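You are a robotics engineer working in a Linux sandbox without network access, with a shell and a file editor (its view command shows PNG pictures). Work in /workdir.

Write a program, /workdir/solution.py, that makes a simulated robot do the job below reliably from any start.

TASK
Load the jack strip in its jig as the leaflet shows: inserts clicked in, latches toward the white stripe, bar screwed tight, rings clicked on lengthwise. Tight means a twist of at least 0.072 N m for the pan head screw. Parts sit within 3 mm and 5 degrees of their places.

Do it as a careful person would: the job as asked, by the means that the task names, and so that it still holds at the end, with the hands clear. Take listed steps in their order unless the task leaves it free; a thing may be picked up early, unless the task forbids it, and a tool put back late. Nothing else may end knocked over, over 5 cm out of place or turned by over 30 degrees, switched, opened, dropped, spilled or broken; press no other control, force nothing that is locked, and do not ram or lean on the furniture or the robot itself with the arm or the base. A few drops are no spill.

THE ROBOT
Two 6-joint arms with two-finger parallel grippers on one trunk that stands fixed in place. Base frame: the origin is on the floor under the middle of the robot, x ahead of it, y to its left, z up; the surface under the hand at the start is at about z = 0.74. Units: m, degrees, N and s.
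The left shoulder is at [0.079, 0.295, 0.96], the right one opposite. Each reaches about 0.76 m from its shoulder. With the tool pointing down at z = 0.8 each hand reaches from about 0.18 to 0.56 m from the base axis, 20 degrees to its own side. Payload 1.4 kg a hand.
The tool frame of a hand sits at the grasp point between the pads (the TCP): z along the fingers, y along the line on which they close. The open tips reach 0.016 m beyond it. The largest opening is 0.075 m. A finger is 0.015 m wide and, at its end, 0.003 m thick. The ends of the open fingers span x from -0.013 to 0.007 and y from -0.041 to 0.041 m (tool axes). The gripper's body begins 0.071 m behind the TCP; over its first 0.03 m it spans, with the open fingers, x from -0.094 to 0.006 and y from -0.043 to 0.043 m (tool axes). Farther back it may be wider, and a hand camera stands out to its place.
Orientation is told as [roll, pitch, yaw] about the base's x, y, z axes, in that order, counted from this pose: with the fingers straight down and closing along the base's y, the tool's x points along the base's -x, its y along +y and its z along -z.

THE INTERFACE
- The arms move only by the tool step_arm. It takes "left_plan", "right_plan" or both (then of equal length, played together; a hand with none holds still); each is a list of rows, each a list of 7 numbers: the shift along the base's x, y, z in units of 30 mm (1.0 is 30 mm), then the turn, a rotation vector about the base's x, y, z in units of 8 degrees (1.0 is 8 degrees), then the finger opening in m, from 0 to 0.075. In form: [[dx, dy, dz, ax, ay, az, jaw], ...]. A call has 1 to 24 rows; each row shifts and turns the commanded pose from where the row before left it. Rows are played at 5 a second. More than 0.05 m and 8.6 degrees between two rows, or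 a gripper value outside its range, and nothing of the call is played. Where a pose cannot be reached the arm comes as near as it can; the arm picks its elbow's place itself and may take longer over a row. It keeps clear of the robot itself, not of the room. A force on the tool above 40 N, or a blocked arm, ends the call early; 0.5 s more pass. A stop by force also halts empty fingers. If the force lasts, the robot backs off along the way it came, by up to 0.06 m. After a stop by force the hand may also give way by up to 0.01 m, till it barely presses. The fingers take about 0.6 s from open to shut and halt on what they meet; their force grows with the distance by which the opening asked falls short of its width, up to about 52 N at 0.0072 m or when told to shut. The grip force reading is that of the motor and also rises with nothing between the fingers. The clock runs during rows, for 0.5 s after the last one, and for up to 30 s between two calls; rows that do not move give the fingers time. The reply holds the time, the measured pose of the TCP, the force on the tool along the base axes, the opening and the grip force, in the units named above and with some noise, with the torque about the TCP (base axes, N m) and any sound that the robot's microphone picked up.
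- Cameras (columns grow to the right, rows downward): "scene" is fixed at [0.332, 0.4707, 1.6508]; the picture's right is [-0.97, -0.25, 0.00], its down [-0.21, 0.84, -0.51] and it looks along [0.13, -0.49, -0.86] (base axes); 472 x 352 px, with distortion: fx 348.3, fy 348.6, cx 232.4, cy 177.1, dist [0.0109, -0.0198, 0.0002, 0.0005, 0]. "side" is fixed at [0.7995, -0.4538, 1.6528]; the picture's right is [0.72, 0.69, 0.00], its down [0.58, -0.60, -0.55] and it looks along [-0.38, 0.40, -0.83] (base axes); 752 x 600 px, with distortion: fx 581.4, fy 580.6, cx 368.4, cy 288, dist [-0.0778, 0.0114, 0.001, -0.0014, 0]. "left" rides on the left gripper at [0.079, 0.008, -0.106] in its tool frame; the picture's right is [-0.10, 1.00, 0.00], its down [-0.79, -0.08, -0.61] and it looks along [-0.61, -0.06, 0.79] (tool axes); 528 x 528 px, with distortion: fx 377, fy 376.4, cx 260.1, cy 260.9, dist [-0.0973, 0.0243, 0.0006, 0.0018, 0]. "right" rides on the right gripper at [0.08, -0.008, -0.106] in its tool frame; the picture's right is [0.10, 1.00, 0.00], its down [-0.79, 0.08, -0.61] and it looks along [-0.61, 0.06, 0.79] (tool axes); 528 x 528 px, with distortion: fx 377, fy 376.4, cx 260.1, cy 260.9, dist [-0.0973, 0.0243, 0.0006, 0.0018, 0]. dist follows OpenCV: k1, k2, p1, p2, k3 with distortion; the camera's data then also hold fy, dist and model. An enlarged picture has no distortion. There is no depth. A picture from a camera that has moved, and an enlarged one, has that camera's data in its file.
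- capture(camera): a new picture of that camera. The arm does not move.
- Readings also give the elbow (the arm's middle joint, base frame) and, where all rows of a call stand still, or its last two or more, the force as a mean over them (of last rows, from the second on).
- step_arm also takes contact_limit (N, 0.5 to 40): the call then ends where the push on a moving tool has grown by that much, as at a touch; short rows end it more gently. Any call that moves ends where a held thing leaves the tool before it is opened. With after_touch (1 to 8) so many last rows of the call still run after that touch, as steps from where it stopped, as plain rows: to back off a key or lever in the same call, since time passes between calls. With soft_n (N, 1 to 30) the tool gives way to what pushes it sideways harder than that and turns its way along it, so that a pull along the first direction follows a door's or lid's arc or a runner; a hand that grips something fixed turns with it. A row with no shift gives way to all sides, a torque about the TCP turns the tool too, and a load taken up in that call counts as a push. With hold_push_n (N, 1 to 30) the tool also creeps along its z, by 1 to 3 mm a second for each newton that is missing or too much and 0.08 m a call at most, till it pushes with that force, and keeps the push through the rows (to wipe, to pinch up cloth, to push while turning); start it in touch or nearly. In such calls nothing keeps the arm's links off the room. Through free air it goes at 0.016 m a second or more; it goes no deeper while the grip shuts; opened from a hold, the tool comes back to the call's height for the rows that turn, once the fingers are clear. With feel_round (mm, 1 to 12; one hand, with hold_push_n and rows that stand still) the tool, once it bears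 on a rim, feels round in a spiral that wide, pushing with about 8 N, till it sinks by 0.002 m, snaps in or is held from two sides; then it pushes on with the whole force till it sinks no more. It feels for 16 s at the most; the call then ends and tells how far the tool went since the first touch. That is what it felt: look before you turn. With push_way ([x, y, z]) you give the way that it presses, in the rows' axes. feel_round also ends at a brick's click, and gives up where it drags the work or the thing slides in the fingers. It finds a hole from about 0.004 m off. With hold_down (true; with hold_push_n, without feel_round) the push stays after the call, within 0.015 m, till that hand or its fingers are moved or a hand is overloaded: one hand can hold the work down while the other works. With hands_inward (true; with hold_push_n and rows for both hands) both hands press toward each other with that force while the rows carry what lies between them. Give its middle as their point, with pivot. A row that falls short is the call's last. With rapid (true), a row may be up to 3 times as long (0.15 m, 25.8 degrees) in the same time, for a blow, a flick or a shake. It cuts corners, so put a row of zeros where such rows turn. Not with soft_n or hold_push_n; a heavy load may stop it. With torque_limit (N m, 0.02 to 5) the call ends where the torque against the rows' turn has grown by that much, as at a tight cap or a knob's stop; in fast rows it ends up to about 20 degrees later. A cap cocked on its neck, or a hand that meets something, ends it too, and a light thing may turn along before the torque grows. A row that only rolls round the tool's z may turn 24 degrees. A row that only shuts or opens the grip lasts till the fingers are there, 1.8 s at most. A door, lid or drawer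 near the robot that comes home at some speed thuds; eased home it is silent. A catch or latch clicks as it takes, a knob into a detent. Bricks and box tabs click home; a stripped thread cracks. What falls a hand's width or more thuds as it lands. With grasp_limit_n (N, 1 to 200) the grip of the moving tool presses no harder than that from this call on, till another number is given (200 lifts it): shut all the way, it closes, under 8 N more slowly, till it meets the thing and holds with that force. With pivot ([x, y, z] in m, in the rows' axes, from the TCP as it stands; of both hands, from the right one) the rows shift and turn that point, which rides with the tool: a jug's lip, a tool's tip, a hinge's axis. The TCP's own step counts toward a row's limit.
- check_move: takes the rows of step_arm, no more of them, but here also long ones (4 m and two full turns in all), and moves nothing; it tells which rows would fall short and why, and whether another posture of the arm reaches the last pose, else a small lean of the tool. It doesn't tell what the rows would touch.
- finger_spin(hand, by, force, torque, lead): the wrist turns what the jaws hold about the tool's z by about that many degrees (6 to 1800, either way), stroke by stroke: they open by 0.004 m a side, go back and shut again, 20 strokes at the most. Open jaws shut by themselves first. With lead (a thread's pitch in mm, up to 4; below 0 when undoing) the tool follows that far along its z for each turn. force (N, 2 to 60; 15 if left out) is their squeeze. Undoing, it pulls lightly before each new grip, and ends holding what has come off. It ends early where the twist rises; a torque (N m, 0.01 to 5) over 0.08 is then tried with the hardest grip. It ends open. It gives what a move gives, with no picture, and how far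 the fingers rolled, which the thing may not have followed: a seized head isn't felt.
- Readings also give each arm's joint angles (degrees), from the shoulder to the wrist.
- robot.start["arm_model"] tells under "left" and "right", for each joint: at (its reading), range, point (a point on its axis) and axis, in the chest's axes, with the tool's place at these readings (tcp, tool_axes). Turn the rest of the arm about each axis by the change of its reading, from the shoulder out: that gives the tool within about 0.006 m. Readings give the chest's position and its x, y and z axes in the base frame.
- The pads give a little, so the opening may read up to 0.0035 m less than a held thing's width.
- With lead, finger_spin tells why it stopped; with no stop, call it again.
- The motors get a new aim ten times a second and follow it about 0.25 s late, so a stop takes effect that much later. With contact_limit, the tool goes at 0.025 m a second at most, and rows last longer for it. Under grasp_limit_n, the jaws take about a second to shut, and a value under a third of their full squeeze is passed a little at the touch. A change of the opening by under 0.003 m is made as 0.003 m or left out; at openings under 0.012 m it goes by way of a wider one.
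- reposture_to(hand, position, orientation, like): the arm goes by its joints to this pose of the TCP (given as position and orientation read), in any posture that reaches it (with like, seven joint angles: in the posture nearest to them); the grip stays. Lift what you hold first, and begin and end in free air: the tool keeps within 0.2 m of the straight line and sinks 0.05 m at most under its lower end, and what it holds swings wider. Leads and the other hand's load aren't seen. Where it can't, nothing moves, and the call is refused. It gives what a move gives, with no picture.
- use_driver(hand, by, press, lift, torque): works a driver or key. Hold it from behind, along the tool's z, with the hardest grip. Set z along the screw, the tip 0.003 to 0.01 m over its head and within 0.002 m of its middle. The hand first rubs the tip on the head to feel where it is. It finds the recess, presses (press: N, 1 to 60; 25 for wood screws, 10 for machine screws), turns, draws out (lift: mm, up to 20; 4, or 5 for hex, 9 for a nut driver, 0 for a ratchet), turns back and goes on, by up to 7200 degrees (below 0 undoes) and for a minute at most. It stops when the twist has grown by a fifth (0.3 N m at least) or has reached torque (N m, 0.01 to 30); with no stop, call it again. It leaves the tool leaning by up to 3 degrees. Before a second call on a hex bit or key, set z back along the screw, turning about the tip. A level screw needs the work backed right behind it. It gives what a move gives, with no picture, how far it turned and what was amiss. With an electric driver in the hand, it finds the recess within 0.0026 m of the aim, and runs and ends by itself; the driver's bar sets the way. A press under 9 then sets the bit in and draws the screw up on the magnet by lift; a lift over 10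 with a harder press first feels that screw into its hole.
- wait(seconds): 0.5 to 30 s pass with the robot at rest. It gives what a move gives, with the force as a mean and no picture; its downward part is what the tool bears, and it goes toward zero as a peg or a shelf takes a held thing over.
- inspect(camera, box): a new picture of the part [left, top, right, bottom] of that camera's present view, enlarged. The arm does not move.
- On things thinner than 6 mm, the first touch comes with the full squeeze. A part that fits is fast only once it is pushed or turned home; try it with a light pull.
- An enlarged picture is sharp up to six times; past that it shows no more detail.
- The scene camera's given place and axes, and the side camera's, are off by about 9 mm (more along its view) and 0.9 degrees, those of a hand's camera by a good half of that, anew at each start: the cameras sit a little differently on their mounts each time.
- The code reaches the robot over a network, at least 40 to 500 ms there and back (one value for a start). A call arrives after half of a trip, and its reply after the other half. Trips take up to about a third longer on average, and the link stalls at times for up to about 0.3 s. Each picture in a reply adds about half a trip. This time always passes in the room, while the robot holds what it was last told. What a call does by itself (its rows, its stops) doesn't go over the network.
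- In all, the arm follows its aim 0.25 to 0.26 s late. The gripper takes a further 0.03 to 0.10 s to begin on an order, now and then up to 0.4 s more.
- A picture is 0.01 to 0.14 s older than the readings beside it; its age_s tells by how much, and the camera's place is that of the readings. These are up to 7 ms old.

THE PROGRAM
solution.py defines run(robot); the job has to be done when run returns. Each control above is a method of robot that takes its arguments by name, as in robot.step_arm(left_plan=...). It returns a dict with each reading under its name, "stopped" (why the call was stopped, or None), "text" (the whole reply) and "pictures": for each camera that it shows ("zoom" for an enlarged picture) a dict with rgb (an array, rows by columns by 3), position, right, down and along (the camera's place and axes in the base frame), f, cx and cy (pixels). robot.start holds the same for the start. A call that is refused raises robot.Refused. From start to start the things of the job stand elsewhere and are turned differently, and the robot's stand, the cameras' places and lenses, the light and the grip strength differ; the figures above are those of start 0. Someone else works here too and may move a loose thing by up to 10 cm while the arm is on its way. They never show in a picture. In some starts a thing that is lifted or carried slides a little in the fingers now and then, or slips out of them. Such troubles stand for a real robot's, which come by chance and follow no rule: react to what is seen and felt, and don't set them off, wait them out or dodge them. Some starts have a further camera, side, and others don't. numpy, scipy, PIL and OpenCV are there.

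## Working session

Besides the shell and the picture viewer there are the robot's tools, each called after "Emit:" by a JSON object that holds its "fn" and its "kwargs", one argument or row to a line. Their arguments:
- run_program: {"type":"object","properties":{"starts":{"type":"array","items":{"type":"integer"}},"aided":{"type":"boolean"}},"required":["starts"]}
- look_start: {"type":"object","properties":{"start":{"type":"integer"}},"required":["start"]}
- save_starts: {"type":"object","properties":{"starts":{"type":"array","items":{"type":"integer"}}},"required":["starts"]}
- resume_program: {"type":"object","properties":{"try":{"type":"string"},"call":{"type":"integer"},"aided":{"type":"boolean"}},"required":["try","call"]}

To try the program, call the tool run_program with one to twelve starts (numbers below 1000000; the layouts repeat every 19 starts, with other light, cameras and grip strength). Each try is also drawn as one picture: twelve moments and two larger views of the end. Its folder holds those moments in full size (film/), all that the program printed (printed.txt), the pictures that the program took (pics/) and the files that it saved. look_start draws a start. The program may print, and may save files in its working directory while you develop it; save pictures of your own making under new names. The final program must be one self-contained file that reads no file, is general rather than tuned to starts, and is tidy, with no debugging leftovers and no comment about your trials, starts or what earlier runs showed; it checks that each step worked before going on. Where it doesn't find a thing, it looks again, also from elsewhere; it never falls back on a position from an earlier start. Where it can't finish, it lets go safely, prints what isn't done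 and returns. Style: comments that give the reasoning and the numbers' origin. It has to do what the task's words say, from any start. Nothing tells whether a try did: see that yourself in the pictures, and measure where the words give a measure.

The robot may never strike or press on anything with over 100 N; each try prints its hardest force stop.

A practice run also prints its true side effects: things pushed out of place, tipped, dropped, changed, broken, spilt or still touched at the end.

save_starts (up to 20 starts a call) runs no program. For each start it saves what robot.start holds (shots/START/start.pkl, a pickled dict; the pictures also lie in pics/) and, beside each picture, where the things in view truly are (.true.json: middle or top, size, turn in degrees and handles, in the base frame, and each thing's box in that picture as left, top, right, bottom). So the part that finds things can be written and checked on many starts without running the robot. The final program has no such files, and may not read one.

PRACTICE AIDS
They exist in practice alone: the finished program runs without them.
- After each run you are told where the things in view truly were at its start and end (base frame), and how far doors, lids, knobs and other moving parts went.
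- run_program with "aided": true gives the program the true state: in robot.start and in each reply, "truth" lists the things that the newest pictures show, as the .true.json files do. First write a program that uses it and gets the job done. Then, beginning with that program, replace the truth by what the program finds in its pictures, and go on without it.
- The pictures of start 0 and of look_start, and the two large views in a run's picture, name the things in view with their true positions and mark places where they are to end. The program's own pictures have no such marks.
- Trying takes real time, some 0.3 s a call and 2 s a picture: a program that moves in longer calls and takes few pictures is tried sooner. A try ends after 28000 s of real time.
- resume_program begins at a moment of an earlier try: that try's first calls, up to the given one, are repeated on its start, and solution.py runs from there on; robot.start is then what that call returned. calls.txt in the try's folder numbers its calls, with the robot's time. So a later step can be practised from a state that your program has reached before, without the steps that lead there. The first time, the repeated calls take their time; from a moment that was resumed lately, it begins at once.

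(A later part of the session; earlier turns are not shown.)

```bash
cd /workdir && cat src/60_ground.py src/70_bench.py
```

```text
# ---------------------------------------------------------------------------
# Room to move: a map of how high things stand
# ---------------------------------------------------------------------------

class Thing:
    def __init__(self, kind, frame):
        self.kind, self.shape, self.frame = kind, SHAPES[kind], frame
        self.base = None      # the strip or holder that it sits in
        self.sure = 0.0       # evidence that an insert's latch is on the side that its frame says
        self.done = False

    def __iter__(self):
        return iter((self.shape, self.frame))

    @property
    def middle(self):
        return carry(self.frame, (self.shape.points.min(0) + self.shape.points.max(0)) / 2)


class Ground:
    """The height of what stands on the bench, in cells of a millimetre."""

    CORNER, CELLS = np.array([-0.35, -0.6]), (650, 1200)

    def __init__(self, things, clutter=None):
        self.heights = np.full(self.CELLS, TABLE, np.float32)
        if clutter is not None:
            self.heights[clutter] += 32 * MM   # as thick as a screwdriver's handle
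        pieces = [carry(frame, piece.points) for shape, frame in things for piece in shape.pieces]
        known = np.full(self.CELLS, TABLE, np.float32)
        for corners in sorted(pieces, key=lambda corners: corners[:, 2].max()):
            cv2.fillConvexPoly(known, cv2.convexHull(np.stack(self.cells(corners)[::-1], -1)), corners[:, 2].max())
        self.heights = np.maximum(self.heights, known)
        self.widened = {}

    @classmethod
    def cells(cls, points):
        cells = np.clip(((points[..., :2] - cls.CORNER) / MM).round(), 0, np.array(cls.CELLS) - 1).astype(np.int32)
        return cells[..., 0], cells[..., 1]

    def within(self, margin):
        """The greatest height within margin millimetres of each cell."""
        if margin not in self.widened:
            disc = cv2.getStructuringElement(cv2.MORPH_ELLIPSE, (2 * margin + 1,) * 2)
            self.widened[margin] = cv2.dilate(self.heights, disc)
        return self.widened[margin]

    def room(self, frames, points, margins):
        """For each margin (mm) and frame: how far the points, carried by it, stay above what is near."""
        rooms = []
        for batch in np.array_split(np.asarray(frames, np.float32), len(frames) // 200 + 1):
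            carried = points.astype(np.float32) @ np.swapaxes(batch[:, :3, :3], 1, 2) + batch[:, None, :3, 3]
            cells = self.cells(carried)
            rooms.append([(carried[..., 2] - self.within(margin)[cells]).min(1) for margin in margins])
        return np.hstack(rooms)

    def roomiest(self, spots):
        """Of some spots, those farthest from anything first."""
        free = cv2.distanceTransform((self.heights < TABLE + MM).astype(np.uint8), cv2.DIST_L2, 3)
        return spots[np.argsort(-np.minimum(free[self.cells(spots)], 80), kind="stable")]


def hand_cloud(arm, *openings):
    """Points on the fingers at these openings, on the gripper's body and on the camera."""
    points = [Shape([Piece(block((-94, 6), (-45, 45), (-101, -50)), "black")]).cloud(12 * MM),
              carry(arm.mount, block((-15, 15), (-15, 15), (-25, 5)) * MM)]
    for opening in openings:
        pieces, half = finger_pieces(opening + 1.5 * MM, "black"), opening / MM / 2
        pads = [Piece(block((-8, 7), (s * half, s * (half + 3)), (8, PAD)), "black") for s in (-1, 1)]
        points += [Shape(pads + pieces[:2]).cloud(2.5 * MM), Shape(pieces[2:]).cloud(7 * MM)]
    points = np.vstack(points)
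    return points[np.unique((points / MM).round(), axis=0, return_index=True)[1]]


def facing(yaw, tilt):
    """The tool's frame at orientation [0, tilt, yaw]. A tilt below 0 lowers the camera."""
    return spin(Z, yaw) @ spin(Y, tilt) @ pose(FINGERS_DOWN)


# ---------------------------------------------------------------------------
# The bench: getting about, calibrating and finding things
# ---------------------------------------------------------------------------

GOOD = 0.42     # right fits score 0.5 to 0.75, wrong ones up to 0.35


def convincing(fit, thing):
    """A shiny screw mirrors what is round it, which wipes out part of its outline."""
    return fit.score > (0.33 if thing.kind == "screw" else GOOD)


def on_table(mm, degrees):
    """How loose a thing at rest is: it may be shifted and turned, but its height and tilt are known."""
    return spread((mm, mm, 2), (0.5, 0.5, degrees))


def resting(kind):
    """The frames in which a thing can rest with its middle over the origin, the usual one first."""
    turns = [np.eye(4), spin(X, 90), spin(X, -90), spin(Y, 90), spin(Y, -90), spin(X, 180)]
    turns = {"bar": [np.eye(4), spin(Y, 90), spin(Y, 180)], "holder": turns[:1], "ring": turns[1::2],
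             "screw": [spin(X, 79), spin(X, 180)]}.get(kind, turns)   # a screw lies on its head's rim and its tip
    frames = []
    for frame in turns:
        corners = carry(frame, SHAPES[kind].points)
        middle = (corners.min(0) + corners.max(0)) / 2
        frames.append(shift(-middle[0], -middle[1], TABLE - corners[:, 2].min()) @ frame)
    return frames


class Bench:
    def __init__(self, robot):
        self.arms = [Arm(robot, side) for side in ("left", "right")]
        self.strip = Thing("strip", np.eye(4))
        self.things = [self.strip]
        self.clutter = None       # cells of the ground that hold something unknown, or were never seen
        self.table_colour = {}
        self.busy = None          # the arm that is over the bench; the other one waits at its side
        self.held = None          # the thing in the busy hand
        self.hold, self.width = None, None   # its frame in the tool's, and its width between the pads

    def others(self, *things):
        return [thing for thing in self.things if thing not in things]

    def ground(self, *without):
        return Ground(self.others(self.held, *without), self.clutter)

    # --- getting about

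    def park(self, arm):
        self.travel(arm, arm.stand @ shift(0.22, 0.45 * arm.outward, 0.95) @ facing(30 * arm.outward, 0))
        self.busy = None

    def travel(self, arm, goal, jaw=None):
        """Up, across by the joints (a straight line could leave the arm's reach), and down to a frame."""
        if self.busy not in (None, arm):
            self.park(self.busy)
        self.busy = arm
        arm.anchor()
        points, ground = hand_cloud(arm, arm.opening, arm.opening if jaw is None else jaw), self.ground()
        if self.held:
            points = np.vstack([points, carry(self.hold, self.held.shape.cloud(5 * MM))])
        ends = np.array([arm.aim, goal])
        for height in ends[:, 2, 3].min() + np.arange(0, 0.2, 0.01):
            tops = ends.copy()
            tops[:, 2, 3] = np.maximum(ends[:, 2, 3], height)
            first, second = arm.postures(tops)[0]
            count = int(np.degrees(np.abs(second - first).max()) / 5) + 2
            eased = (1 - np.cos(np.linspace(0, np.pi, count + 1)))[:, None] / 2
            way = arm.placed(np.linspace(first, second, 4 * count))
            if ground.room(way, points, [10]).min() > 10 * MM:
                break
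        log('travel', arm.side, 'height', height * 1e3)  #DEV
        if not arm.play(np.vstack([first + eased * (second - first), arm.postures([goal])[0]]), jaw=jaw, rest=1):
            raise Trouble(f"the {arm.side} arm was stopped on its way")

    def vantage(self, arm, point, distance, yaw=None):
        """Goes where the camera sees a point from above, in the half of its view that the fingers leave free."""
        choices = list(itertools.product(range(-120, 121, 15), range(-40, 11, 10)))
        sight = carry(arm.mount, distance * unit(np.array([0, -0.33, 1])))
        frames = [shift(*point) @ pose(arm.stand[:3, :3]) @ facing(*choice) @ shift(*-sight) for choice in choices]
        slack = arm.postures(frames)[1]
        yaws, tilts = np.transpose(choices)
        costs = abs(tilts) + (0.1 * abs(yaws) if yaw is None else abs(yaws - yaw)) + 1000 * (slack < 6)
        if costs.min() > 1000:
            return False
        self.travel(arm, frames[costs.argmin()])
        return True

    # --- calibrating

    def calibrate(self):
        for arm in self.arms:
            self.park(arm)
        for arm in self.arms:
            self.find_fingers(arm)
            self.find_strip(arm)
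            # Turning the hand far both ways tells the wrist's errors from the camera's.
            for yaw, along, distance in ((-90, 0.02, 0.22), (-40, 0.0, 0.3), (30, 0.09, 0.22), (100, 0.06, 0.24)):
                point = along * arm.outward * Y
                if self.vantage(arm, point, distance, yaw * arm.outward):
                    self.sight_strip(arm, arm.look(point, 0.24), [np.eye(4)])
            if len(arm.sightings) < 3:
                raise Trouble(f"the {arm.side} camera can't make out the strip")

    def find_fingers(self, arm):
        """The fingers show how the camera sits on the hand. They stand out best against bare table."""
        for x, y in ((0.3, 0.5), (0.3, 0.1), (0.45, 0.55)):
            self.travel(arm, arm.stand @ shift(x, y * arm.outward, 0.88) @ facing(0, 10), jaw=WIDE_OPEN)
            picture, tool = arm.look(arm.tool[:3, 3], 0.16, past_fingers=False), arm.tool
            guesses = [shift(*depth * MM * unit(tool[:3, 3] - picture.eye)) @ tool for depth in (-12, -6, 0, 6, 12)]
            fit = best_fit(picture, SHAPES["fingers"], guesses, 60, spread(6, 0.4))
            noted('fingers', picture, 'fingers', fit.frame, fit.score)  #DEV
            if fit.score > GOOD:
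                return arm.learn_fingers(picture, fit)
        raise Trouble(f"the {arm.side} camera can't make out its fingers")

    def find_strip(self, arm):
        """The jig is the one big wooden thing on the bench."""
        for x, y in ((0.5, 0.0), (0.38, 0.0), (0.6, 0.0), (0.5, 0.2), (0.5, -0.1)):
            if not self.vantage(arm, carry(arm.stand, (x, y * arm.outward, TABLE_IN_BASE)), 0.38, 0):
                continue
            picture = arm.look()
            self.table_colour[arm] = np.median(picture.rgb[~silhouette(picture, picture.blinds, 10)], axis=0)
            wood = paint_masks(picture, self.table_colour[arm])["wood"]
            for middle, length, _, bearing in blobs(picture, wood, -15 * MM):
                guesses = [shift(*middle[:2]) @ spin(Z, bearing + side) for side in (90, -90)]
                if length > 200 and self.sight_strip(arm, arm.look(middle, 0.32), guesses):
                    return
        raise Trouble("the strip is nowhere to be seen")

    def sight_strip(self, arm, picture, guesses):
        shape, loose = self.strip.shape, spread(20, 5)
        fit = best_fit(picture, shape, guesses, 40, loose)
        # A fit that is off by one port or by half a turn still looks fair, so those rivals get their chance.
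        rivals = [fit.frame @ spin(Z, yaw) @ shift(y=ports * PITCH * MM)
                  for yaw in ((0,) if arm.sightings else (0, 180)) for ports in (-1, 0, 1)]
        fit = max((Fit(picture, shape, rival, loose, reaches=(12, 6, 3)) for rival in rivals), key=lambda fit: fit.score)
        noted('sight', picture, 'strip', fit.frame, fit.score)  #DEV
        if fit.score > 0.5:
            arm.learn_strip(picture, fit)
        return fit.score > 0.5

    # --- finding things

    def survey(self, enough=lambda: False):
        """Sweeps the bench from the front and then from the sides, till enough is found."""
        views = []
        stations = [(x, 0.24, 0) for x in (0.32, 0.47, 0.62)] + [(0.47, 0.06, 90), (0.5, 0.4, 90), (0.5, 0.24, -90)]
        for arm in sorted(self.arms, key=lambda arm: arm is not self.busy):
            for x, y, yaw in stations:
                if self.vantage(arm, carry(arm.stand, (x, y * arm.outward, TABLE_IN_BASE)), 0.36, yaw * arm.outward):
                    views.append(self.scan(arm))
                    if enough():
                        return
        self.map_clutter(views)

    def scan(self, arm):
        """Looks closer at each patch of colour in view that no known thing accounts for."""
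        picture = arm.look()
        masks = paint_masks(picture, self.table_colour[arm])
        log('scan p%d' % picture.number)  #DEV
        # kind, paint, and the shortest and longest patch (mm) that it can make
        wanted = [(colour, colour, 15, 60) for colour in ("blue", "red", "green", "yellow")]
        wanted += [("holder", "wood", 70, 130), ("bar", "steel", 150, 280), ("white", "white", 14, 45)]
        for kind, paint, shortest, longest in wanted:
            fresh = masks[paint] & ~silhouette(picture, self.things + picture.blinds, 3)
            for middle, length, _, bearing in blobs(picture, fresh, TABLE + 10 * MM):
                missing = sum(thing.kind == kind for thing in self.things) < COUNTS[kind]
                near = np.linalg.norm(middle - picture.eye) < 0.5 and 0.22 < carry(inverse(arm.stand), middle)[0] < 0.76
                if missing and near and shortest < length < longest:
                    self.identify(arm, kind, middle, length, bearing)
        return picture, masks["table"]

    def identify(self, arm, kind, middle, length, bearing):
        size = np.ptp(SHAPES[kind].points, axis=0).max()
        picture = arm.look(middle, size + 0.07)
        if kind in ("bar", "holder"):   # the patch may be cut short at either end
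            spare = (LENGTHS[kind] - length) / 2 * MM
            places = [spin(Z, bearing + 90) @ shift(y=side * spare) for side in (-1, 0, 1)]
        else:
            places = [spin(Z, yaw) for yaw in range(0, 360, 15)]
        for rests in (resting(kind)[:1], resting(kind)[1:]):
            guesses = [shift(*middle[:2]) @ place @ rest for rest in rests for place in places]
            thing = guesses and self.adopt(arm, picture, kind, guesses, 12 * MM)
            if thing:
                return self.read_holder(arm, picture, thing) if kind == "holder" else None

    def read_holder(self, arm, picture, holder):
        """A holder has two holes, 50 mm apart. Rings sit flat on it, screws stand 5.5 mm deep."""
        for hole in (holder.frame @ shift(y=y * MM) for y in (-25, 25)):
            rings = [hole @ spin(Z, yaw) @ shift(z=-RING_PEG * MM) for yaw in (0, 90)]
            thing = (self.adopt(arm, picture, "ring", rings, 4 * MM)
                     or self.adopt(arm, picture, "screw", [hole @ shift(z=-5.5 * MM)], 4 * MM))
            if thing:
                thing.base = holder

    def adopt(self, arm, picture, kind, guesses, reach):
        """Adds a thing to those known if it fits the picture near one of the guesses, in shape and colour."""
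        thing = Thing(kind, guesses[0])
        fit = best_fit(picture, thing.shape, guesses, picture.span(thing.middle, reach), on_table(4, 15), self.things)
        thing.frame = fit.frame
        shown = silhouette(picture, [thing], 0)
        whole = shown.sum()
        if kind not in ("ring", "screw"):
            shown &= ~silhouette(picture, self.things, 0)
        shown &= ~silhouette(picture, picture.blinds, 0)
        painted = (paint_masks(picture, self.table_colour[arm])[PAINTS[thing.shape.pieces[0].paint]] & shown).sum()
        noted('adopt', picture, kind, fit.frame, fit.score, self.things, share=painted / (whole + 1))  #DEV
        if convincing(fit, thing) and painted > 0.35 * whole:
            self.things.append(thing)
            self.check_latch(picture, thing)
            return thing

    def check_latch(self, picture, thing):
        """An insert's two ends differ only by the latch and two cut corners: weigh those edges."""
        if thing.kind not in INSERT_TOPS:
            return
        totals = []
        for frame in (thing.frame, thing.frame @ spin(Z, 180)):
            outline = Outline(picture, thing.shape, frame, self.others(thing), spacing=3)
            offsets, evidence = outline.profiles(picture, 4)
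            support = (evidence * np.exp(-0.5 * (offsets / 1.5) ** 2)).max(1)
            totals.append((support - np.where(outline.border, 0.25, 0.08)).sum() / len(support) * 100)
        thing.sure += totals[0] - totals[1]
        noted('latch', picture, thing.kind, thing.frame, totals[0] - totals[1], self.others(thing))  #DEV
        if thing.sure < 0:
            thing.frame, thing.sure = thing.frame @ spin(Z, 180), -thing.sure

    def map_clutter(self, views):
        """A spot is free if, from anywhere, the table or a known thing shows behind a point 12 mm above it."""
        cells = np.moveaxis(np.indices(Ground.CELLS), 0, -1)[::2, ::2] * MM + Ground.CORNER
        points = np.dstack([cells, np.full(cells.shape[:2], TABLE + 12 * MM)])
        free = np.zeros(cells.shape[:2], bool)
        for picture, table in views:
            clear = (table | silhouette(picture, self.things, 5)) & ~silhouette(picture, picture.blinds, 5)
            pixels = picture.pixels(points)
            inside = picture.holds(pixels)
            free[inside] |= clear[tuple(pixels[inside].round().astype(int).T[::-1])]
        clutter = cv2.morphologyEx((~free).astype(np.uint8), cv2.MORPH_OPEN, np.ones((3, 3)))
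        self.clutter = np.kron(clutter, np.ones((2, 2))) > 0
        cv2.imwrite('ground.png', ((self.ground().heights[::-1, ::-1] - TABLE) * 4000 + 30).clip(0, 255).astype(np.uint8))  #DEV
```

```bash
cd /workdir && cat src/80_plans.py src/85_hands.py
```

```text
# ---------------------------------------------------------------------------
# Planning: which hand takes a thing, how, and where it sets it down
# ---------------------------------------------------------------------------

HOVER = 25 * MM   # a hand takes its close looks from this far above where it grips or lets go
REGRIP = 8.0      # what setting a thing down on its way costs, in the units of Grips.costs


def grip_sites(kind):
    """A point of the thing, the hand's yaws, the width there, the point's x and z in the tool's frame, a cost."""
    if kind == "bar":   # held anywhere but at its middle, it droops
        return [((0, 0, 7), (90,), 16.1, (0, 12), 0)]
    if kind == "ring":
        return [((0, 0, 30), (0,), 12, (0, 10), 0), ((0, 0, 22), (90,), 30, (0, 12), 4)]
    if kind == "screw":   # the jaws spit out a head that is less than 3 mm inside the pads' edges
        places = ((0, 10), 0), ((2.5, 11.2), 1), ((-3, 11.2), 1), ((0, 12), 4), ((3.3, 12.4), 7), ((-4, 12.4), 7)
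        return [((0, 0, SCREW_SHANK + 2), (0,), 9, place, cost) for place, cost in places]
    if kind == "white":
        return [((0, 0, 28.5), (0, 90, 180, -90), 9.4, (0, 12), 1),
                ((0, 0, 15), (90, -90), 21, (0, 12), 0), ((0, 0, 15), (0, 180), 16.4, (0, 12), 0)]
    top = INSERT_TOPS[kind]
    return [((0, 0, top - 5), (90, -90), 21, (0, 12), 0), ((0, 0, top - 8), (0, 180), 16.4, (0, 12), 0)]


class Grips:
    """All the ways in which a hand can hold one kind of thing."""

    def __init__(self, kind):
        ways = [(shift(*np.multiply(point, MM)) @ facing(yaw, tilt) @ shift(-x * MM, 0, -z * MM), width * MM, cost)
                for point, yaws, width, (x, z), cost in grip_sites(kind) for yaw in yaws for tilt in range(-180, 180, 5)]
        self.frames, self.widths, self.dislikes = map(np.array, zip(*ways))
        self.alike = np.array([spin(Z, yaw) for yaw in range(0, 360, {"bar": 180, "ring": 180, "screw": 15}.get(kind, 360))])

    def only(self, frame, width):
        """The one grip in which the thing is held now."""
        grips = copy.copy(self)
        grips.frames, grips.widths, grips.dislikes = frame[None], np.array([width]), np.zeros(1)
        return grips

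    def costs(self, arm, ground, frames, spare):
        """For each frame of the thing and each grip: the cost, and the tool's frame. The jaws open spare a side."""
        tools = np.array(frames)[:, None, None] @ self.alike @ self.frames[:, None]
        lean = np.degrees(np.arccos(np.clip(-tools[..., 2, 2], -1, 1)))
        costs = np.where((lean < 62) & (abs(tools[..., 2, 1]) < 0.35), (lean / 30) ** 2, np.inf)
        costs += 30 * abs(tools[..., 2, 1])
        for rise in (0, HOVER):
            open_ = np.isfinite(costs)
            if open_.any():
                slack = arm.postures(shift(z=rise) @ tools[open_])[1]
                costs[open_] += np.where(slack > 1, (np.maximum(12 - slack, 0) / 6) ** 2, np.inf)
        for width in np.unique(self.widths):
            open_ = np.isfinite(costs) & (self.widths == width)[:, None]
            if open_.any():
                rooms = ground.room(tools[open_], hand_cloud(arm, width + MM, width + 2 * spare), [0, 2, 5]) / MM
                costs[open_] += np.where(rooms[0] > -4, (2, 0.4, 0.15) @ np.clip(-rooms, 0, 8), np.inf)
        best = costs.argmin(-1)
        return costs.min(-1), np.take_along_axis(tools, best[..., None, None, None], 2)[:, :, 0]


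GRIPS = {kind: Grips(kind) for kind in (*INSERT_TOPS, "bar", "ring", "screw")}
ROOMY, SNUG = 6 * MM, 3 * MM   # how far each jaw stands off a thing on the table, and in the strip


class Route:
    """The cheapest way to get a thing to its seat, if need be by way of stops where it is gripped anew."""

    def __init__(self, arms, ground, kind, seat, stops):
        self.arms, self.ground, self.grips = arms, ground, GRIPS[kind]
        self.seat, self.stops = seat, list(stops)
        seating = [self.grips.costs(arm, ground, [seat], SNUG)[0][0] for arm in arms]
        self.onward = 2 * np.array(seating) + self.grips.dislikes   # by arm and grip; the seat matters most
        if self.stops:
            stopping = np.stack([self.grips.costs(arm, ground, stops, ROOMY)[0] for arm in arms], 1)
            for _ in range(3):
                self.from_stops = (stopping + self.onward).min((1, 2)) + REGRIP
                by_stops = (stopping + self.from_stops[:, None, None]).min(0) + self.grips.dislikes
                self.onward = np.minimum(self.onward, by_stops)

    def taking(self, frame):
        """Cost, arm, tool frame and width of the best grip on the thing where it lies."""
        choices = []
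        for arm, onward in zip(self.arms, self.onward):
            costs, tools = self.grips.costs(arm, self.ground, [frame], ROOMY)
            costs = costs[0] + onward
            choices.append((costs.min(), arm, tools[0, costs.argmin()], self.grips.widths[costs.argmin()]))
        return min(choices, key=lambda choice: choice[0])

    def leaving(self, arm, hold, width, doubt=0):
        """Where a thing that is held so goes next, and whether that is its seat, which costs doubt more."""
        grips = self.grips.only(inverse(hold), width)
        costs, tools = grips.costs(arm, self.ground, [self.seat], SNUG)
        choices = [(2 * costs[0, 0] + doubt, tools[0, 0] @ hold, True)]
        if self.stops:
            costs, tools = grips.costs(arm, self.ground, self.stops, ROOMY)
            costs = costs[:, 0] + np.minimum(self.from_stops, 1000)
            choices.append((costs.min(), tools[costs.argmin(), 0] @ hold, False))
        log('leaving', [c[0] for c in choices])  #DEV
        cost, target, seated = min(choices, key=lambda choice: choice[0])
        if np.isinf(cost):
            raise Trouble("there is no way to set it down")
        return target, seated


# ---------------------------------------------------------------------------
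# Handling: picking up, lining up, setting down
# ---------------------------------------------------------------------------

PAD_GIVE = 4.2 * MM  # the opening reads up to 3.5 mm less than a held thing's width


def settled(picture, thing, guess, loose, others):
    """The best of several fits that start along the line on which a picture tells the least."""
    way = guess[:3, 1] if thing.kind == "bar" else unit(guess[:3, 3] - picture.eye)
    return max((Fit(picture, thing.shape, shift(*step * MM * way) @ guess, loose, others, (12, 6, 3))
                for step in (-4, -2, 0, 2, 4)), key=lambda fit: fit.score)


def leaning(picture, thing, guess, degrees, loose, others):
    """The best fit of a thing that may lean any way by some degrees and be 4 mm off."""
    steps = np.radians(np.linspace(-degrees, degrees, 5))
    guesses = [guess @ pose(turn([about_x, about_y, 0])) for about_x in steps for about_y in steps]
    return best_fit(picture, thing.shape, guesses, picture.span(guess[:3, 3], 4 * MM), loose, others, tries=5)


class Hands(Bench):
    # --- close looks

    def close_up(self, arm, thing, extra):
        if thing is self.held:
            self.check_grip(arm)
            thing.frame = arm.tool @ self.hold
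        return arm.look(thing.middle, np.ptp(thing.shape.points, axis=0).max() + extra)

    def tie(self, arm, thing, base):
        """Ties the arm to a fixed base by a picture of what is round a thing. Returns that picture."""
        picture = self.close_up(arm, thing, 0.06 if base is self.strip else 0.12)
        others, loose = self.others(base), spread(3, (0.4, 0.4, 0.4 if base is self.strip else 5))
        fit = Fit(picture, base.shape, base.frame, loose, others, (24, 10, 4))
        if fit.score < 0.55:
            wider = best_fit(picture, base.shape, [base.frame], picture.span(thing.middle, 8 * MM), loose, others)
            fit = max(fit, wider, key=lambda fit: fit.score)
        noted('tie', picture, base.kind, fit.frame, fit.score, others, moved=str(gap(fit.frame @ inverse(base.frame) @ thing.frame, thing.frame)[:3] * 1e3))  #DEV
        if fit.score > 0.35:
            error = fit.frame @ inverse(base.frame)
            arm.anchor(error)
            picture.camera = inverse(error) @ picture.camera
            picture.blinds = [(shape, inverse(error) @ frame) for shape, frame in picture.blinds]
            numbered(arm, DEV['pics'][picture.number]['data'], picture)  #DEV
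        return picture

    def spot(self, arm, thing):
        """Measures anew a thing that should be near where it is known to be. Tells whether it is."""
        others = self.others(thing)
        # Something larger that the thing sits in tells the distance better than the thing itself.
        picture = self.tie(arm, thing, thing.base) if thing.base else self.close_up(arm, thing, 0.06)
        if thing.kind == "bar":
            fit = settled(picture, thing, thing.frame, spread((3, 3, 1), (1, 1, 1)), others)
        elif thing.kind == "screw" and thing.base:
            picture = self.close_up(arm, thing, 0.01)
            fit = leaning(picture, thing, thing.frame, 12, spread((0.4, 0.4, 1), (8, 8, 1)), others)
        elif thing.base:
            fit = Fit(picture, thing.shape, thing.frame, spread((1, 1, 2), 3), others, (16, 8, 4))
        else:
            loose = spread(4, (0.7, 0.7, 10))
            fit = best_fit(picture, thing.shape, [thing.frame], picture.span(thing.middle, 15 * MM), loose, others)
            fit = settled(picture, thing, fit.frame, loose, others)
        noted('spot', picture, thing.kind, fit.frame, fit.score, self.others(thing), moved=str(gap(fit.frame, thing.frame) * U))  #DEV
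        if convincing(fit, thing):
            thing.frame = fit.frame
            self.check_latch(picture, thing)
        return convincing(fit, thing)

    def spot_bar(self, arm, bar):
        """Only a view of both ends tells where the bar's middle is."""
        self.vantage(arm, bar.middle, 0.26, (heading(bar.frame) + 90) % 180 - 90)
        picture = self.close_up(arm, bar, 0.06)
        guesses = [bar.frame @ shift(y=along * MM) for along in (-20, -10, 0, 10, 20)]
        fit = best_fit(picture, bar.shape, guesses, 20, on_table(4, 3), self.others(bar), tries=5)
        noted('bar', picture, 'bar', fit.frame, fit.score, self.others(bar), moved=str(gap(fit.frame, bar.frame) * U))  #DEV
        if convincing(fit, bar):
            bar.frame = fit.frame

    def see_held(self, arm, picture=None):
        """Measures how the thing sits in the fingers: it may have slid or swivelled between the pads."""
        thing, others = self.held, self.others(self.held)
        if picture is None or thing.kind == "screw":
            picture = self.close_up(arm, thing, 0.02)
        tool = picture.camera @ inverse(arm.mount)
        axes = np.kron(np.eye(2), tool[:3, :3])
        loose = axes @ np.diag(spread((2, 0.7, 2), 6 if thing.kind == "screw" else (2, 5, 2)) ** 2) @ axes.T
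        fit = settled(picture, thing, tool @ self.hold, loose, others)
        if fit.score < 0.5 and thing.kind != "bar":
            fit = max(fit, leaning(picture, thing, tool @ self.hold, 14, loose, others), key=lambda fit: fit.score)
        noted('held', picture, thing.kind, fit.frame, fit.score, others, moved=str(gap(inverse(tool) @ fit.frame, self.hold) * U), at=str((inverse(tool) @ fit.frame)[:3, 3] * 1e3))  #DEV
        if convincing(fit, thing):
            hold = inverse(tool) @ fit.frame
            if thing.kind == "screw":   # a turn about its own axis means nothing
                hold = hold @ spin(Z, np.degrees(gap(self.hold, hold)[3:] @ hold[:3, 2]))
            self.hold = hold
        return convincing(fit, thing)

    # --- picking up

    def read_latch(self, arm, insert):
        """The latch shows best from the insert's sides."""
        for side in (0, 180):
            self.vantage(arm, insert.middle, 0.17, (heading(insert.frame) + side + 270) % 360 - 180)
            self.spot(arm, insert)

    def hover(self, thing, route):
        """Brings the best hand over a thing and measures it from there. Returns the arm, the grip and its width."""
        for attempt in range(4):   # a close look may change the best grip
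            cost, arm, tool, width = route.taking(thing.frame)
            log('take', thing.kind, cost, arm.side, width * 1e3, Rotation.from_matrix(tool[:3, :3] @ FINGERS_DOWN).as_euler('xyz', degrees=True).round())  #DEV
            if np.isinf(cost):
                raise Trouble("no hand can get a grip on it")
            grip = inverse(thing.frame) @ tool
            if thing.kind == "bar":
                self.spot_bar(arm, thing)
                tool = thing.frame @ grip
            self.travel(arm, shift(z=HOVER) @ tool, jaw=width + 2 * ROOMY)
            if not self.spot(arm, thing):
                self.lose(thing, "it is no longer where it was seen")
            if thing.kind in INSERT_TOPS and thing.sure < 1.5 and not attempt:   # a clear look gives 3 to 5
                self.read_latch(arm, thing)
            elif np.linalg.norm(gap(thing.frame @ grip, tool)[3:]) < 0.3 and arm.reaches([thing.frame @ grip], 0):
                return arm, grip, width
        raise Trouble("it can't be made out well enough")

    def pick(self, thing, route):
        """Takes a thing and lifts it."""
        arm, grip, width = self.hover(thing, route)
        tool = thing.frame @ grip
        arm.move(shift(z=10 * MM) @ tool, pace=10)
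        arm.correct(tool, pace=5)
        # Jaws that shut 1 mm off its middle tip a screw in its hole by 7 degrees.
        arm.settle(tool, (1.5, 0.4, 1.0) if thing.base else (2.0, 2.0, 1.5))
        log('at grip', gap(arm.tool, tool) * U)  #DEV
        if np.linalg.norm(gap(arm.tool, tool)[:3]) > 5 * MM:
            raise Trouble("something is in the fingers' way")
        self.pinch(arm, width)
        log('gripped', gap(arm.tool, tool) * U)  #DEV
        if not width - PAD_GIVE < arm.opening < width + 2 * MM:
            raise Trouble("the grip missed it")
        thing.base = None
        self.held, self.width = thing, width
        self.hold = self.squeezed(inverse(arm.tool) @ thing.frame, inverse(grip))
        arm.move(shift(z=HOVER) @ tool, pace=6)
        self.see_held(arm)

    def check_grip(self, arm):
        if self.held and arm.opening < self.width - PAD_GIVE:
            self.lose(self.held, "it slipped out of the fingers")

    def lose(self, thing, why):
        self.things.remove(thing)
        self.held = None
        raise Trouble(why)

    @staticmethod
    def pinch(arm, width):
        """Shuts the jaws on a width; on a small round thing more gently, by aiming only 5 mm inside it."""
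        arm.grip(width - 5 * MM if width < 10 * MM else 0, rest=3)

    @staticmethod
    def squeezed(hold, planned):
        """The pads centre a thing and turn it flat between them; the rest of its offset stays."""
        return stepped(planned, gap(hold, planned) * (1, 0, 1, 0, 1, 0))

    # --- putting down

    def line_up(self, arm, goal, within, in_view):
        """Brings the held thing to a frame over the strip, by pictures that show both."""
        for _ in range(6):
            picture = self.tie(arm, self.held, self.strip)
            if in_view:
                self.see_held(arm, picture)
            miss = gap(goal, arm.tool @ self.hold)
            log('line_up miss', miss * U)  #DEV
            if (abs(miss) < within).all():
                return True
            arm.correct(goal @ inverse(self.hold), pace=8)
        return False

    def offer(self, arm, target, depth):
        """Holds the thing just over a place on the strip that it enters depth deep."""
        points = np.vstack([hand_cloud(arm, arm.opening), carry(self.hold, self.held.shape.cloud(3 * MM))])
        # The first look is from where even an error of 7 mm would touch nothing.
        high = max(6 * MM - self.ground().room([target @ inverse(self.hold)], points, [7])[0, 0], depth + 10 * MM)
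        degrees = {"screw": 2.5, "bar": (0.6, 1.5, 0.4)}.get(self.held.kind, 0.8)
        arm.clicked = False
        self.travel(arm, shift(z=high) @ target @ inverse(self.hold))
        self.line_up(arm, shift(z=high) @ target, spread((1.2, 1.2, 3), degrees), True)
        arm.rise(depth + 4 * MM - high, pace=5)
        self.line_up(arm, shift(z=depth + 4 * MM) @ target, spread((0.8, 0.8, 2), degrees), self.held.kind not in INSERT_TOPS)

    def miss(self, arm, target):
        """How far the held thing is from its place on the strip."""
        self.tie(arm, self.held, self.strip)
        log('over', gap(arm.tool @ self.hold, target) * U)  #DEV
        return gap(arm.tool @ self.hold, target)

    def lower(self, arm, target, depth, slides):
        """Lowers the held thing into its hole and tells whether it went in. If it lands on the rim, it
        is slid toward the middle. Aiming 5 mm below the rim presses with about 7 N."""
        arm.rise(depth - 5 * MM - gap(arm.tool @ self.hold, target)[2], pace=2)
        for slide in range(slides + 1):
            miss = self.miss(arm, target)
            if arm.clicked or miss[2] < depth - 2.7 * MM:
                return True
            if slide < slides:
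                arm.move(shift(z=-1.5 * MM) @ stepped(arm.aim, -miss * (1, 1, 0, 0, 0, 1)), pace=1)
        return False

    def set_down(self, arm, target):
        tool = target @ inverse(self.hold)
        self.travel(arm, shift(z=15 * MM) @ tool)
        arm.correct(shift(z=5 * MM) @ tool, pace=10)
        arm.correct(shift(z=-4 * MM) @ tool, pace=3)   # the soft arm presses with about 1.4 N for each millimetre
        self.let_go(arm, ROOMY)

    def let_go(self, arm, spare):
        """Opens the jaws and lifts them clear."""
        if self.held:
            self.held.frame = arm.tool @ self.hold
        self.held = None
        tool = arm.tool
        arm.grip(arm.opening + MM + 2 * spare, rest=2)
        self.back_off(arm, tool)

    @staticmethod
    def back_off(arm, tool):
        arm.correct(shift(z=4 * MM) @ tool, pace=4)
        arm.correct(shift(z=HOVER) @ tool, pace=8)
        arm.reset_aim()
```

```bash
cd /workdir/dev && cat st.py l.sh d.py w.py hd.py && python3 st.py 018_start34 1060 1435 | cut -c1-200 | head -50
```

```text
from w import *
import re
R=Run(sys.argv[1]);lo,hi=int(sys.argv[2]),int(sys.argv[3]);yaws={};last={};c0=0;out='';k=True
def arr(l): return np.array(re.search(r'\[(.*?)\]',l)[1].split(),float)
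for l in R.D['lines']:
    c=int(l.split()[1][1:])
    m=re.search(r'TRUE pan head screw \[(.*?)\] (\S+) (\S+)',l)
    if m and abs(float(m[1].split(',')[0])-.505)<.01: yaws[float(m[1].split(',')[1])>0]=float(m[2])
    if not lo<=c<=hi: continue
    if ' mv ' in l: k=arr(l)[1]>0
    if 'NECK' in l: print('   neck',l.split()[-1],tie)
    if 'fit tie' in l: tie=re.sub(' +',' ',l[l.rindex(']',0,-2)+1:])
    if ' stroke ' in l: out='c%d n%d '%(c,c-c0)+str(arr(l)[:3].round(1))+' '+l.split()[-1][:4];c0=c;last=dict(yaws)
    if 'torque_limit' in l: out+=' '+re.search(r'F \[.*?\]',l)[0]+re.search(r' jaw \S+ \S+',l)[0]+' L'+re.search(r"limit': ([\d.]+)",l)[1]+' STOP'*('stopped' in l)
    if ' turned ' in l: print(re.sub(' +',' ',out+' end'+str(arr(l)[[0,1,2,5]].round(1))),'turn',(last.get(k,0)-yaws.get(k,0)+90)%360-90)
#!/bin/bash
# l.sh run from to [grep]
awk -v a=$2 -v b=$3 '{c=substr($2,2)+0} c>=a&&c<=b' /workdir/runs/$1/log.txt | grep -E "${4:-.}" | sed -E "s/'stopped in.*//; s/np.float64//g; s/ +/ /g; s/^ ?[0-9.]+ //" | cut -c1-${W:-220}
from w import *
# d.py run cols scale p55[:tag] ...
R=Run(sys.argv[1]);ims=[];k=float(sys.argv[3])
for a in sys.argv[4:]:
    n,_,tag=a.partition(':');n=int(n.lstrip('p'));F=[f for f in R.fits if f['pic']==n and f['tag']!='latch' and (not tag or f['tag']==tag)]
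    ims.append(overlay(R.pic(n,not F or F[0]['kind']!='fingers'),[(SHAPES[f['kind']],f['frame']) for f in F[-1:]],k,[(SHAPES[a],b) for f in F[-1:] for a,b in f['others']],spacing=5,text='p%d '%n+' '.join('%s %.2f'%(f['tag'],f['score']) for f in F)))
grid(ims,int(sys.argv[2]));print(ims[0].shape)
import os;os.environ["OMP_NUM_THREADS"]="1";os.environ["OPENBLAS_NUM_THREADS"]="1"
import sys,glob
for f in sorted(glob.glob('/workdir/src/*.py')): exec(compile(open(f).read(),f,'exec'))
def start(s): return pickle.load(open(f'/workdir/shots/{s}/start.pkl','rb'))
def grid(ims,cols=2,out='/workdir/pics/m.png'):
    ims=list(ims)
    while len(ims)%cols: ims.append(np.zeros_like(ims[0]))
    cv2.imwrite(out,np.vstack([np.hstack(ims[i:i+cols]) for i in range(0,len(ims),cols)]))
def overlay(pic,things,k=1,others=(),spacing=3,text='',gamma=.8):
    im=cv2.resize((255*(pic.rgb[:,:,::-1]/255)**gamma).astype(np.uint8),None,fx=k,fy=k,interpolation=cv2.INTER_CUBIC if k>1 else cv2.INTER_AREA)
    for i,(s,T) in enumerate(things):
        o=Outline(pic,s,T,[t for j,t in enumerate(things) if j!=i]+list(others),spacing=spacing/k)
        for p,b in zip(o.pixels,o.border):
            q=np.round((p+.5)*k-.5).astype(int); im[q[1],q[0]]=(255,0,255) if b else (255,255,0)
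    im=np.ascontiguousarray(im[::-1,::-1]);cv2.putText(im,text,(3,14),0,.5,(0,255,255),1);return im
class Run:
    def __init__(s,name):
        s.dir=glob.glob(f'/workdir/runs/{name}')[0];s.D=pickle.load(open(s.dir+'/dev.pkl','rb'));s.fits=s.D['fits']
        s.files=sorted(glob.glob(s.dir+'/pics/*_zoom.png'),key=lambda f:int(os.path.basename(f).split('_')[0]))
        s.zooms=[i+1 for i,c in enumerate(s.D['calls']) if c[0]=='inspect']
    def rgb(s,call): return cv2.imread(s.files[s.zooms.index(call)])[:,:,::-1].copy()
    def pic(s,n,blind=True):
        p=s.D['pics'][n];q=Picture(dict(p['data'],rgb=s.rgb(p['call'])),p['camera'],[(make_hand(p['opening']),p['tool'])] if blind else []);q.number=n;q.tool=p['tool'];q.opening=p['opening'];return q
    def draw(s,f,k=.7): return overlay(s.pic(f['pic'],f['kind']!='fingers'),[(SHAPES[f['kind']],f['frame'])],k,[(SHAPES[a],b) for a,b in f['others']],text='%s p%d %s %.2f'%(f['tag'],f['pic'],f['kind'],f['score']))
# held fits against truth
from w import *
import re
for d in sorted(sum((glob.glob('/workdir/runs/'+a) for a in sys.argv[1:]),[])):
    R=Run(os.path.basename(d));prev=None
    for f in R.fits:
        if f['tag']=='held' and prev in('spot','latch'):
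            c=R.D['pics'][f['pic']]['call'];m=Thing(f['kind'],f['frame']).middle+[.505,0,.768]
            T=min(R.D['calls'][c-1][2]['truth'],key=lambda t:np.linalg.norm(t['centre']-m));v=np.array(f['moved'][1:-1].split(),float)
            print(d[-2:],'p%d'%f['pic'],f['kind'],'%.2f'%f['score'],'true',T['tilt'],'fit %.0f'%lean(f['frame']),'hand %.0f'%(180-lean(R.D['pics'][f['pic']]['tool'])),v.round(1))
        prev=f['tag']Traceback (most recent call last):
  File "/workdir/dev/st.py", line 11, in <module>
    if 'NECK' in l: print('   neck',l.split()[-1],tie)
                                                  ^^^
NameError: name 'tie' is not defined. Did you mean: 'time'?
```

```bash
cd /workdir && ls shots | head -30; python3 - <<'E'
import json,glob
f=sorted(glob.glob('shots/0/pics/*scene*.true.json'))
print(f)
for t in json.load(open(f[0])):
    print({k:v for k,v in t.items() if k!='box'})
E
```

```text
0
1
10
11
12
13
14
15
16
17
18
2
3
4
5
6
7
8
9
['shots/0/pics/000_scene.true.json']Traceback (most recent call last):
  File "<stdin>", line 5, in <module>
AttributeError: 'str' object has no attribute 'items'
```

```bash
cd /workdir/dev && sed -i "s/c0=0;out=''/c0=0;tie='';out=''/" st.py && python3 st.py 018_start34 700 1435 | cut -c1-170 | awk 'NR<=75' 
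```

```text
   neck 43.85  0.57 [-1.54 -1.78 -0.93]
c780 n780 [-0.2 -0.1 0.3] 42.8 F [-7. 2.3 -0.2] jaw 7.80 39.80 L0.09 end[1.1 0.5 0.6 0.2] turn 65.0
c786 n6 [-0.5 0.5 0.4] 42.8 F [-10.6 3.7 0.4] jaw 7.80 39.80 L0.09 end[-0.4 -0.3 1.1 0.6] turn 64.0
c794 n8 [-0.6 -0.6 -0.5] 42.8 F [10.9 -3.2 -0.5] jaw 7.80 40.20 L0.09 end[ 0. -0.4 0.6 0.4] turn 64.0
c803 n9 [ 0.6 0.3 -0.8] 42.8 F [-10.8 3.7 -1.1] jaw 7.80 39.70 L0.09 end[-0.5 -1. 0.2 0.4] turn 64.0
c812 n9 [-0.6 0.1 -1. ] 42.8 F [10.4 -3.6 1.8] jaw 7.80 40.30 L0.09 end[ 0.2 -0. 0.3 0.2] turn 65.0
   neck 43.43  0.61 [ 0.66 0.75 -0.28]
c825 n13 [ 0.6 -0.3 -0.6] 42.4 F [-8.1 2.7 -1.3] jaw 7.80 39.50 L0.09 end[0.2 0.2 0.4 0.6] turn 64.0
c829 n4 [-0.8 0.9 -0.4] 42.4 F [ 9.4 -2.4 2.3] jaw 7.80 51.00 L0.09 end[1.4 0.1 0.6 0.4] turn 64.0
c838 n9 [ 0.5 -0.2 -0.4] 42.4 F [-11.5 3.8 0.3] jaw 7.70 51.10 L0.09 end[-0.1 -0.2 0.1 0.5] turn 65.0
c843 n5 [-0.8 -1.1 0.4] 42.4 F [ 6.7 -2. 3.7] jaw 7.40 51.80 L0.09 end[ 0.8 -0.4 1.9 0.4] turn 64.0
c848 n5 [-1. 0.6 0.3] 42.4 F [-8.3 2.6 -0.5] jaw 7.70 51.20 L0.09 end[ 0.3 -0.5 0.7 0.3] turn 64.0
   neck 42.77  0.62 [0.59 0.16 0.46]
c863 n15 [ 0.3 -0.5 -0.9] 41.7 F [-11.3 4.6 -0.9] jaw 7.70 51.40 L0.09 end[0.2 0.1 0. 0.3] turn 64.0
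c867 n4 [-0.8 0.1 0.6] 41.7 F [-2.7 1.3 0.9] jaw 7.30 50.90 L0.09 end[ 0.5 -1. 1.6 0.5] turn 65.0
c875 n8 [ 0.3 -0.5 0.4] 41.7 F [ 1. -0.4 2.2] jaw 7.40 51.80 L0.09 end[ 0. -0.5 1.6 0.6] turn 63.0
c882 n7 [-0.7 0.5 -0.2] 41.7 F [-8.7 3.4 -0.4] jaw 7.80 51.00 L0.09 end[-0.1 -0.2 0.2 0.1] turn 64.0
c888 n6 [-0.7 -0.5 -0.3] 41.7 F [-6. 1.3 0.5] jaw 7.70 51.20 L0.09 end[ 0. -0.7 0.7 0.3] turn 65.0
   neck 42.03  0.60 [ 0.14 -0.53 0.05]
c902 n14 [-0.7 0.2 0.1] 41.0 F [ 5.6 -1. -1.5] jaw 7.80 50.80 L0.09 end[-1.6 0.5 1.1 0.5] turn 65.0
c911 n9 [0.5 0.2 0.4] 41.0 F [-8.9 3.3 0. ] jaw 7.70 50.80 L0.09 end[-3.3 0.3 -0.9 0.5] turn 64.0
c920 n9 [ 0.5 -0.7 0.5] 41.0 F [ 9.5 -2.6 2.2] jaw 7.70 51.20 L0.09 end[ 0.5 -1.1 2.1 0.3] turn 64.0
c926 n6 [-0.7 -0.4 -0.2] 41.0 F [3. 0.4 0.1] jaw 7.70 50.60 L0.09 end[ 0.6 -0.4 1. 0.4] turn 64.0
c935 n9 [-0.6 -0.1 -1. ] 41.0 F [-0.4 0.7 0.8] jaw 7.70 51.10 L0.09 end[0.6 0.1 1.6 0.6] turn 63.0
   neck 41.37  0.61 [-0.01 -0.41 0.21]
c946 n11 [-1.2 -0.3 0.2] 40.3 F [-2.5 0.3 0.7] jaw 7.80 50.60 L0.09 end[-0.4 0.4 0.5 0.9] turn 64.0
c955 n9 [-0.1 0.3 -0.1] 40.3 F [-3.9 0.2 -2.1] jaw 7.70 50.90 L0.09 end[-0.2 0.5 0.4 0.8] turn 64.0
c961 n6 [-0.8 0.4 0.6] 40.3 F [-10.4 4.1 0.6] jaw 7.70 51.40 L0.09 end[-0.6 0.1 0.6 0.4] turn 64.0
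c967 n6 [-0.6 0.3 0. ] 40.3 F [-9.8 2.6 -1.2] jaw 7.70 50.90 L0.09 end[-0.4 0.7 0.2 0.5] turn 64.0
c976 n9 [-0.2 -0. 0.8] 40.3 F [ 5.8 -1.4 3.8] jaw 7.40 51.20 L0.09 end[-0.2 0. 1.8 0.8] turn 63.0
   neck 40.45  0.58 [-0.1 0.06 -0.36]
c987 n11 [-1.3 -0.3 0.5] 39.9 F [-5.9 2. -2.4] jaw 7.70 50.70 L0.09 end[-3.8 2. -1.5 0.4] turn 64.0
c994 n7 [0.3 0. 0.2] 39.9 F [-9.7 2.6 -1.6] jaw 7.70 51.00 L0.09 end[-0.1 0.4 0.9 0.8] turn 63.0
c1001 n7 [ 0.2 -1. 0.1] 39.9 F [ 4.7 -1.5 1.1] jaw 7.80 51.00 L0.09 end[0. 0.4 0.9 1. ] turn 63.0
c1009 n8 [ 0.6 -0.3 -0.2] 39.9 F [-9.2 3.4 -2. ] jaw 7.50 51.20 L0.09 end[-2.3 0.1 -1.7 0.9] turn 63.0
c1014 n5 [-0.6 -0.9 0.4] 39.9 F [-0.7 0.4 0.5] jaw 7.40 50.10 L0.09 end[-0.3 -0.9 1.3 0.8] turn 60.0
   neck 39.70  0.58 [-0.02 -0.33 0.01]
c1028 n14 [-0.4 -1. 0.4] 39.9 F [-6. 1.3 -0.3] jaw 7.40 51.10 L0.09 end[-0.4 -0.2 1.2 0.4] turn 65.0
c1037 n9 [0.2 0.9 0.5] 39.9 F [-0.1 -0.1 0.6] jaw 7.30 51.30 L0.09 end[-0.3 0.6 1.7 0.6] turn 62.0
c1043 n6 [-1. -0.1 0.5] 39.9 F [-10.8 2.8 0.4] jaw 7.50 51.40 L0.09 end[-0.5 0.3 0.9 0.6] turn 64.0
c1052 n9 [-0.1 -0.3 -0.3] 39.9 F [ 5. -1.6 1.3] jaw 7.30 50.50 L0.09 STOP end[-0.8 0.1 1.1 11. ] turn 54.0
   neck 39.08  0.57 [0.14 0.23 0.14]
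c1067 n15 [0.5 0.4 0.3] 39.9 F [ 5. -2. 1.6] jaw 7.40 51.40 L0.09 STOP end[-0.9 0.4 0.4 54.7] turn 1.0
   neck 39.26  0.57 [0.26 0.63 0.1 ]
c1080 n13 [-0.1 -0.7 0.2] 39.9 F [ 5.4 -2.9 1.2] jaw 7.40 51.10 L0.09 STOP end[-1.3 1.1 0.1 54. ] turn 1.0
   neck 39.34  0.57 [-0.04 -0.17 -0.39]
c1091 n11 [-1.3 0.6 0.6] 39.9 F [ 7.4 -2.7 1.6] jaw 7.50 51.00 L0.13 STOP end[-1. 1.7 0.6 47.2] turn 3.0
   neck 39.46  0.57 [-0.46 -0.89 0.16]
c1105 n14 [0.4 0. 0.2] 39.9 F [ 7.2 -2.8 1.7] jaw 7.50 51.50 L0.13 STOP end[-0.6 0.9 0.4 45.8] turn 2.0
   neck 38.92  0.58 [ 0.06 0.2 -0.11]
c1118 n13 [-0.8 0.4 0.5] 39.9 F [ 7.7 -2.8 2.6] jaw 7.50 50.90 L0.13 STOP end[-0.9 0.4 1.4 41.9] turn 0.0
   neck 39.23  0.58 [-0.34 -0.45 0.28]
c1131 n13 [-0.3 0.3 -0.3] 39.9 F [ 6.7 -1.7 1.2] jaw 7.50 51.00 L0.13 STOP end[-0.5 1. 0.2 43. ] turn 1.0
   neck 39.38  0.61 [0.45 0.72 0.01]
c1143 n12 [-0.4 0.1 0.1] 39.9 F [ 7.1 -1.7 1.6] jaw 7.40 51.40 L0.13 STOP end[-1. 0.6 0.2 43.4] turn 1.0
   neck 38.97  0.61 [ 0.01 0.4 -0.24]
c1157 n14 [-0.1 -0.4 0.3] 39.9 F [ 7.1 -2.3 1.4] jaw 7.50 50.90 L0.13 STOP end[-0.7 0.7 0.5 43.3] turn 0.0
   neck 39.29  0.60 [ 0.14 -0.02 -0.23]
c1170 n13 [0.2 0.3 0.2] 39.9 F [ 6. -2. 2.] jaw 7.50 50.80 L0.13 STOP end[-0.8 1. 0.6 42.6] turn 1.0
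   neck 38.97  0.59 [-0.49 -0.87 0.2 ]
c1185 n15 [0.3 0.5 0.4] 39.9 F [ 4.9 -1.8 2. ] jaw 7.50 51.30 L0.13 STOP end[-0.9 -0. 0.7 40.9] turn -1.0
   neck 38.79  0.60 [ 0.03 0.02 -0.04]
c1199 n14 [0.4 0.2 0.1] 39.9 F [ 8.3 -3.7 1.5] jaw 7.50 51.30 L0.13 STOP end[-0.7 0.6 0.6 39.9] turn 1.0
   neck 39.18  0.62 [-0.08 0.19 0.29]
c1213 n14 [-0.2 -0.1 0.5] 39.9 F [ 7.3 -2.2 2.1] jaw 7.50 51.30 L0.13 STOP end[-0.8 0.2 0.8 39.6] turn 1.0
   neck 39.32  0.60 [0.66 0.54 0.01]
c1228 n15 [-0.2 -0.3 -0. ] 39.9 F [ 6.4 -2.8 0.9] jaw 7.50 51.60 L0.13 STOP end[-1. 0.6 0.8 37.9] turn 0.0
   neck 38.89  0.59 [-0.51 -0.77 -0.15]
c1241 n13 [-1. 0.2 -0.1] 39.9 F [ 7.4 -2.4 1.8] jaw 7.50 51.50 L0.13 STOP end[-0.8 0.5 1. 37.2] turn 1.0
   neck 38.71  0.60 [0.1 0.32 0.12]
c1254 n13 [-0.4 -0.5 -0.2] 39.9 F [ 8.6 -2.7 2.1] jaw 7.40 51.10 L0.13 STOP end[-0.5 1.2 0.5 39.8] turn 0.0
   neck 39.23  0.58 [-0.19 -0.38 -0.17]
c1266 n12 [-0.3 0.5 0.4] 39.9 F [ 7. -2.9 1.6] jaw 7.50 50.40 L0.13 STOP end[-0.7 1.5 0.8 37.9] turn 1.0
   neck 38.95  0.58 [0.18 0.2 0.06]
c1278 n12 [-0.3 0.3 0.5] 39.9 F [ 6.8 -1.3 1.4] jaw 7.30 51.30 L0.13 STOP end[-1.2 0.1 0.9 35.2] turn 0.0
```

```bash
cd /workdir && python3 - <<'E'
import json,glob
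f=sorted(glob.glob('shots/0/pics/*scene*.true.json'))
d=json.load(open(f[0]))
print([k for k in d])
seen=set()
for k,v in d.items():
    if isinstance(v,list):
        for t in v:
            if t['name'] in seen: continue
            seen.add(t['name']); print({k:v for k,v in t.items() if 'box' not in k})
    else: print(k,v)
E
```

```text
['time_s', 'things']
time_s 0.0
{'name': 'cable support bar', 'centre': [0.46, 0.203, 0.746], 'size': [0.239, 0.016, 0.011], 'yaw': 1.0, 'tilt': 0, 'foot_top_z': [0.74, 0.751]}
{'name': 'blue data jack', 'centre': [0.405, 0.258, 0.755], 'size': [0.016, 0.021, 0.03], 'yaw': -94.0, 'tilt': 0, 'foot_top_z': [0.74, 0.77]}
{'name': 'yellow phone jack', 'centre': [0.41, -0.199, 0.755], 'size': [0.016, 0.021, 0.03], 'yaw': -84.0, 'tilt': 0, 'foot_top_z': [0.74, 0.77]}
{'name': 'white coax coupler', 'centre': [0.541, 0.343, 0.757], 'size': [0.016, 0.021, 0.034], 'yaw': -69.0, 'tilt': 0, 'foot_top_z': [0.74, 0.774]}
{'name': 'green fiber coupler', 'centre': [0.481, -0.373, 0.756], 'size': [0.016, 0.021, 0.032], 'yaw': -111.0, 'tilt': 0, 'foot_top_z': [0.74, 0.772]}
{'name': 'red alarm jack', 'centre': [0.443, 0.278, 0.755], 'size': [0.016, 0.021, 0.03], 'yaw': 86.0, 'tilt': 0, 'foot_top_z': [0.74, 0.77]}
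{'name': 'orange cable ring', 'centre': [0.6, -0.245, 0.762], 'size': [0.03, 0.012, 0.033], 'yaw': 0.0, 'tilt': 0, 'foot_top_z': [0.745, 0.778]}
{'name': 'pan head screw', 'centre': [0.6, 0.31, 0.757], 'size': [0.009, 0.009, 0.014], 'yaw': -90.0, 'tilt': 0, 'foot_top_z': [0.75, 0.764]}
{'name': 'jack strip', 'centre': [0.505, 0.0, 0.784], 'size': [0.254, 0.044, 0.048], 'yaw': -90.0, 'tilt': 0, 'foot_top_z': [0.76, 0.808]}
{'name': 'cross screwdriver', 'centre': [0.652, -0.43, 0.755], 'size': [0.204, 0.034, 0.031], 'yaw': -35.0, 'tilt': 0, 'foot_top_z': [0.74, 0.771], 'handles': [[0.605, -0.398, 0.755]]}
```

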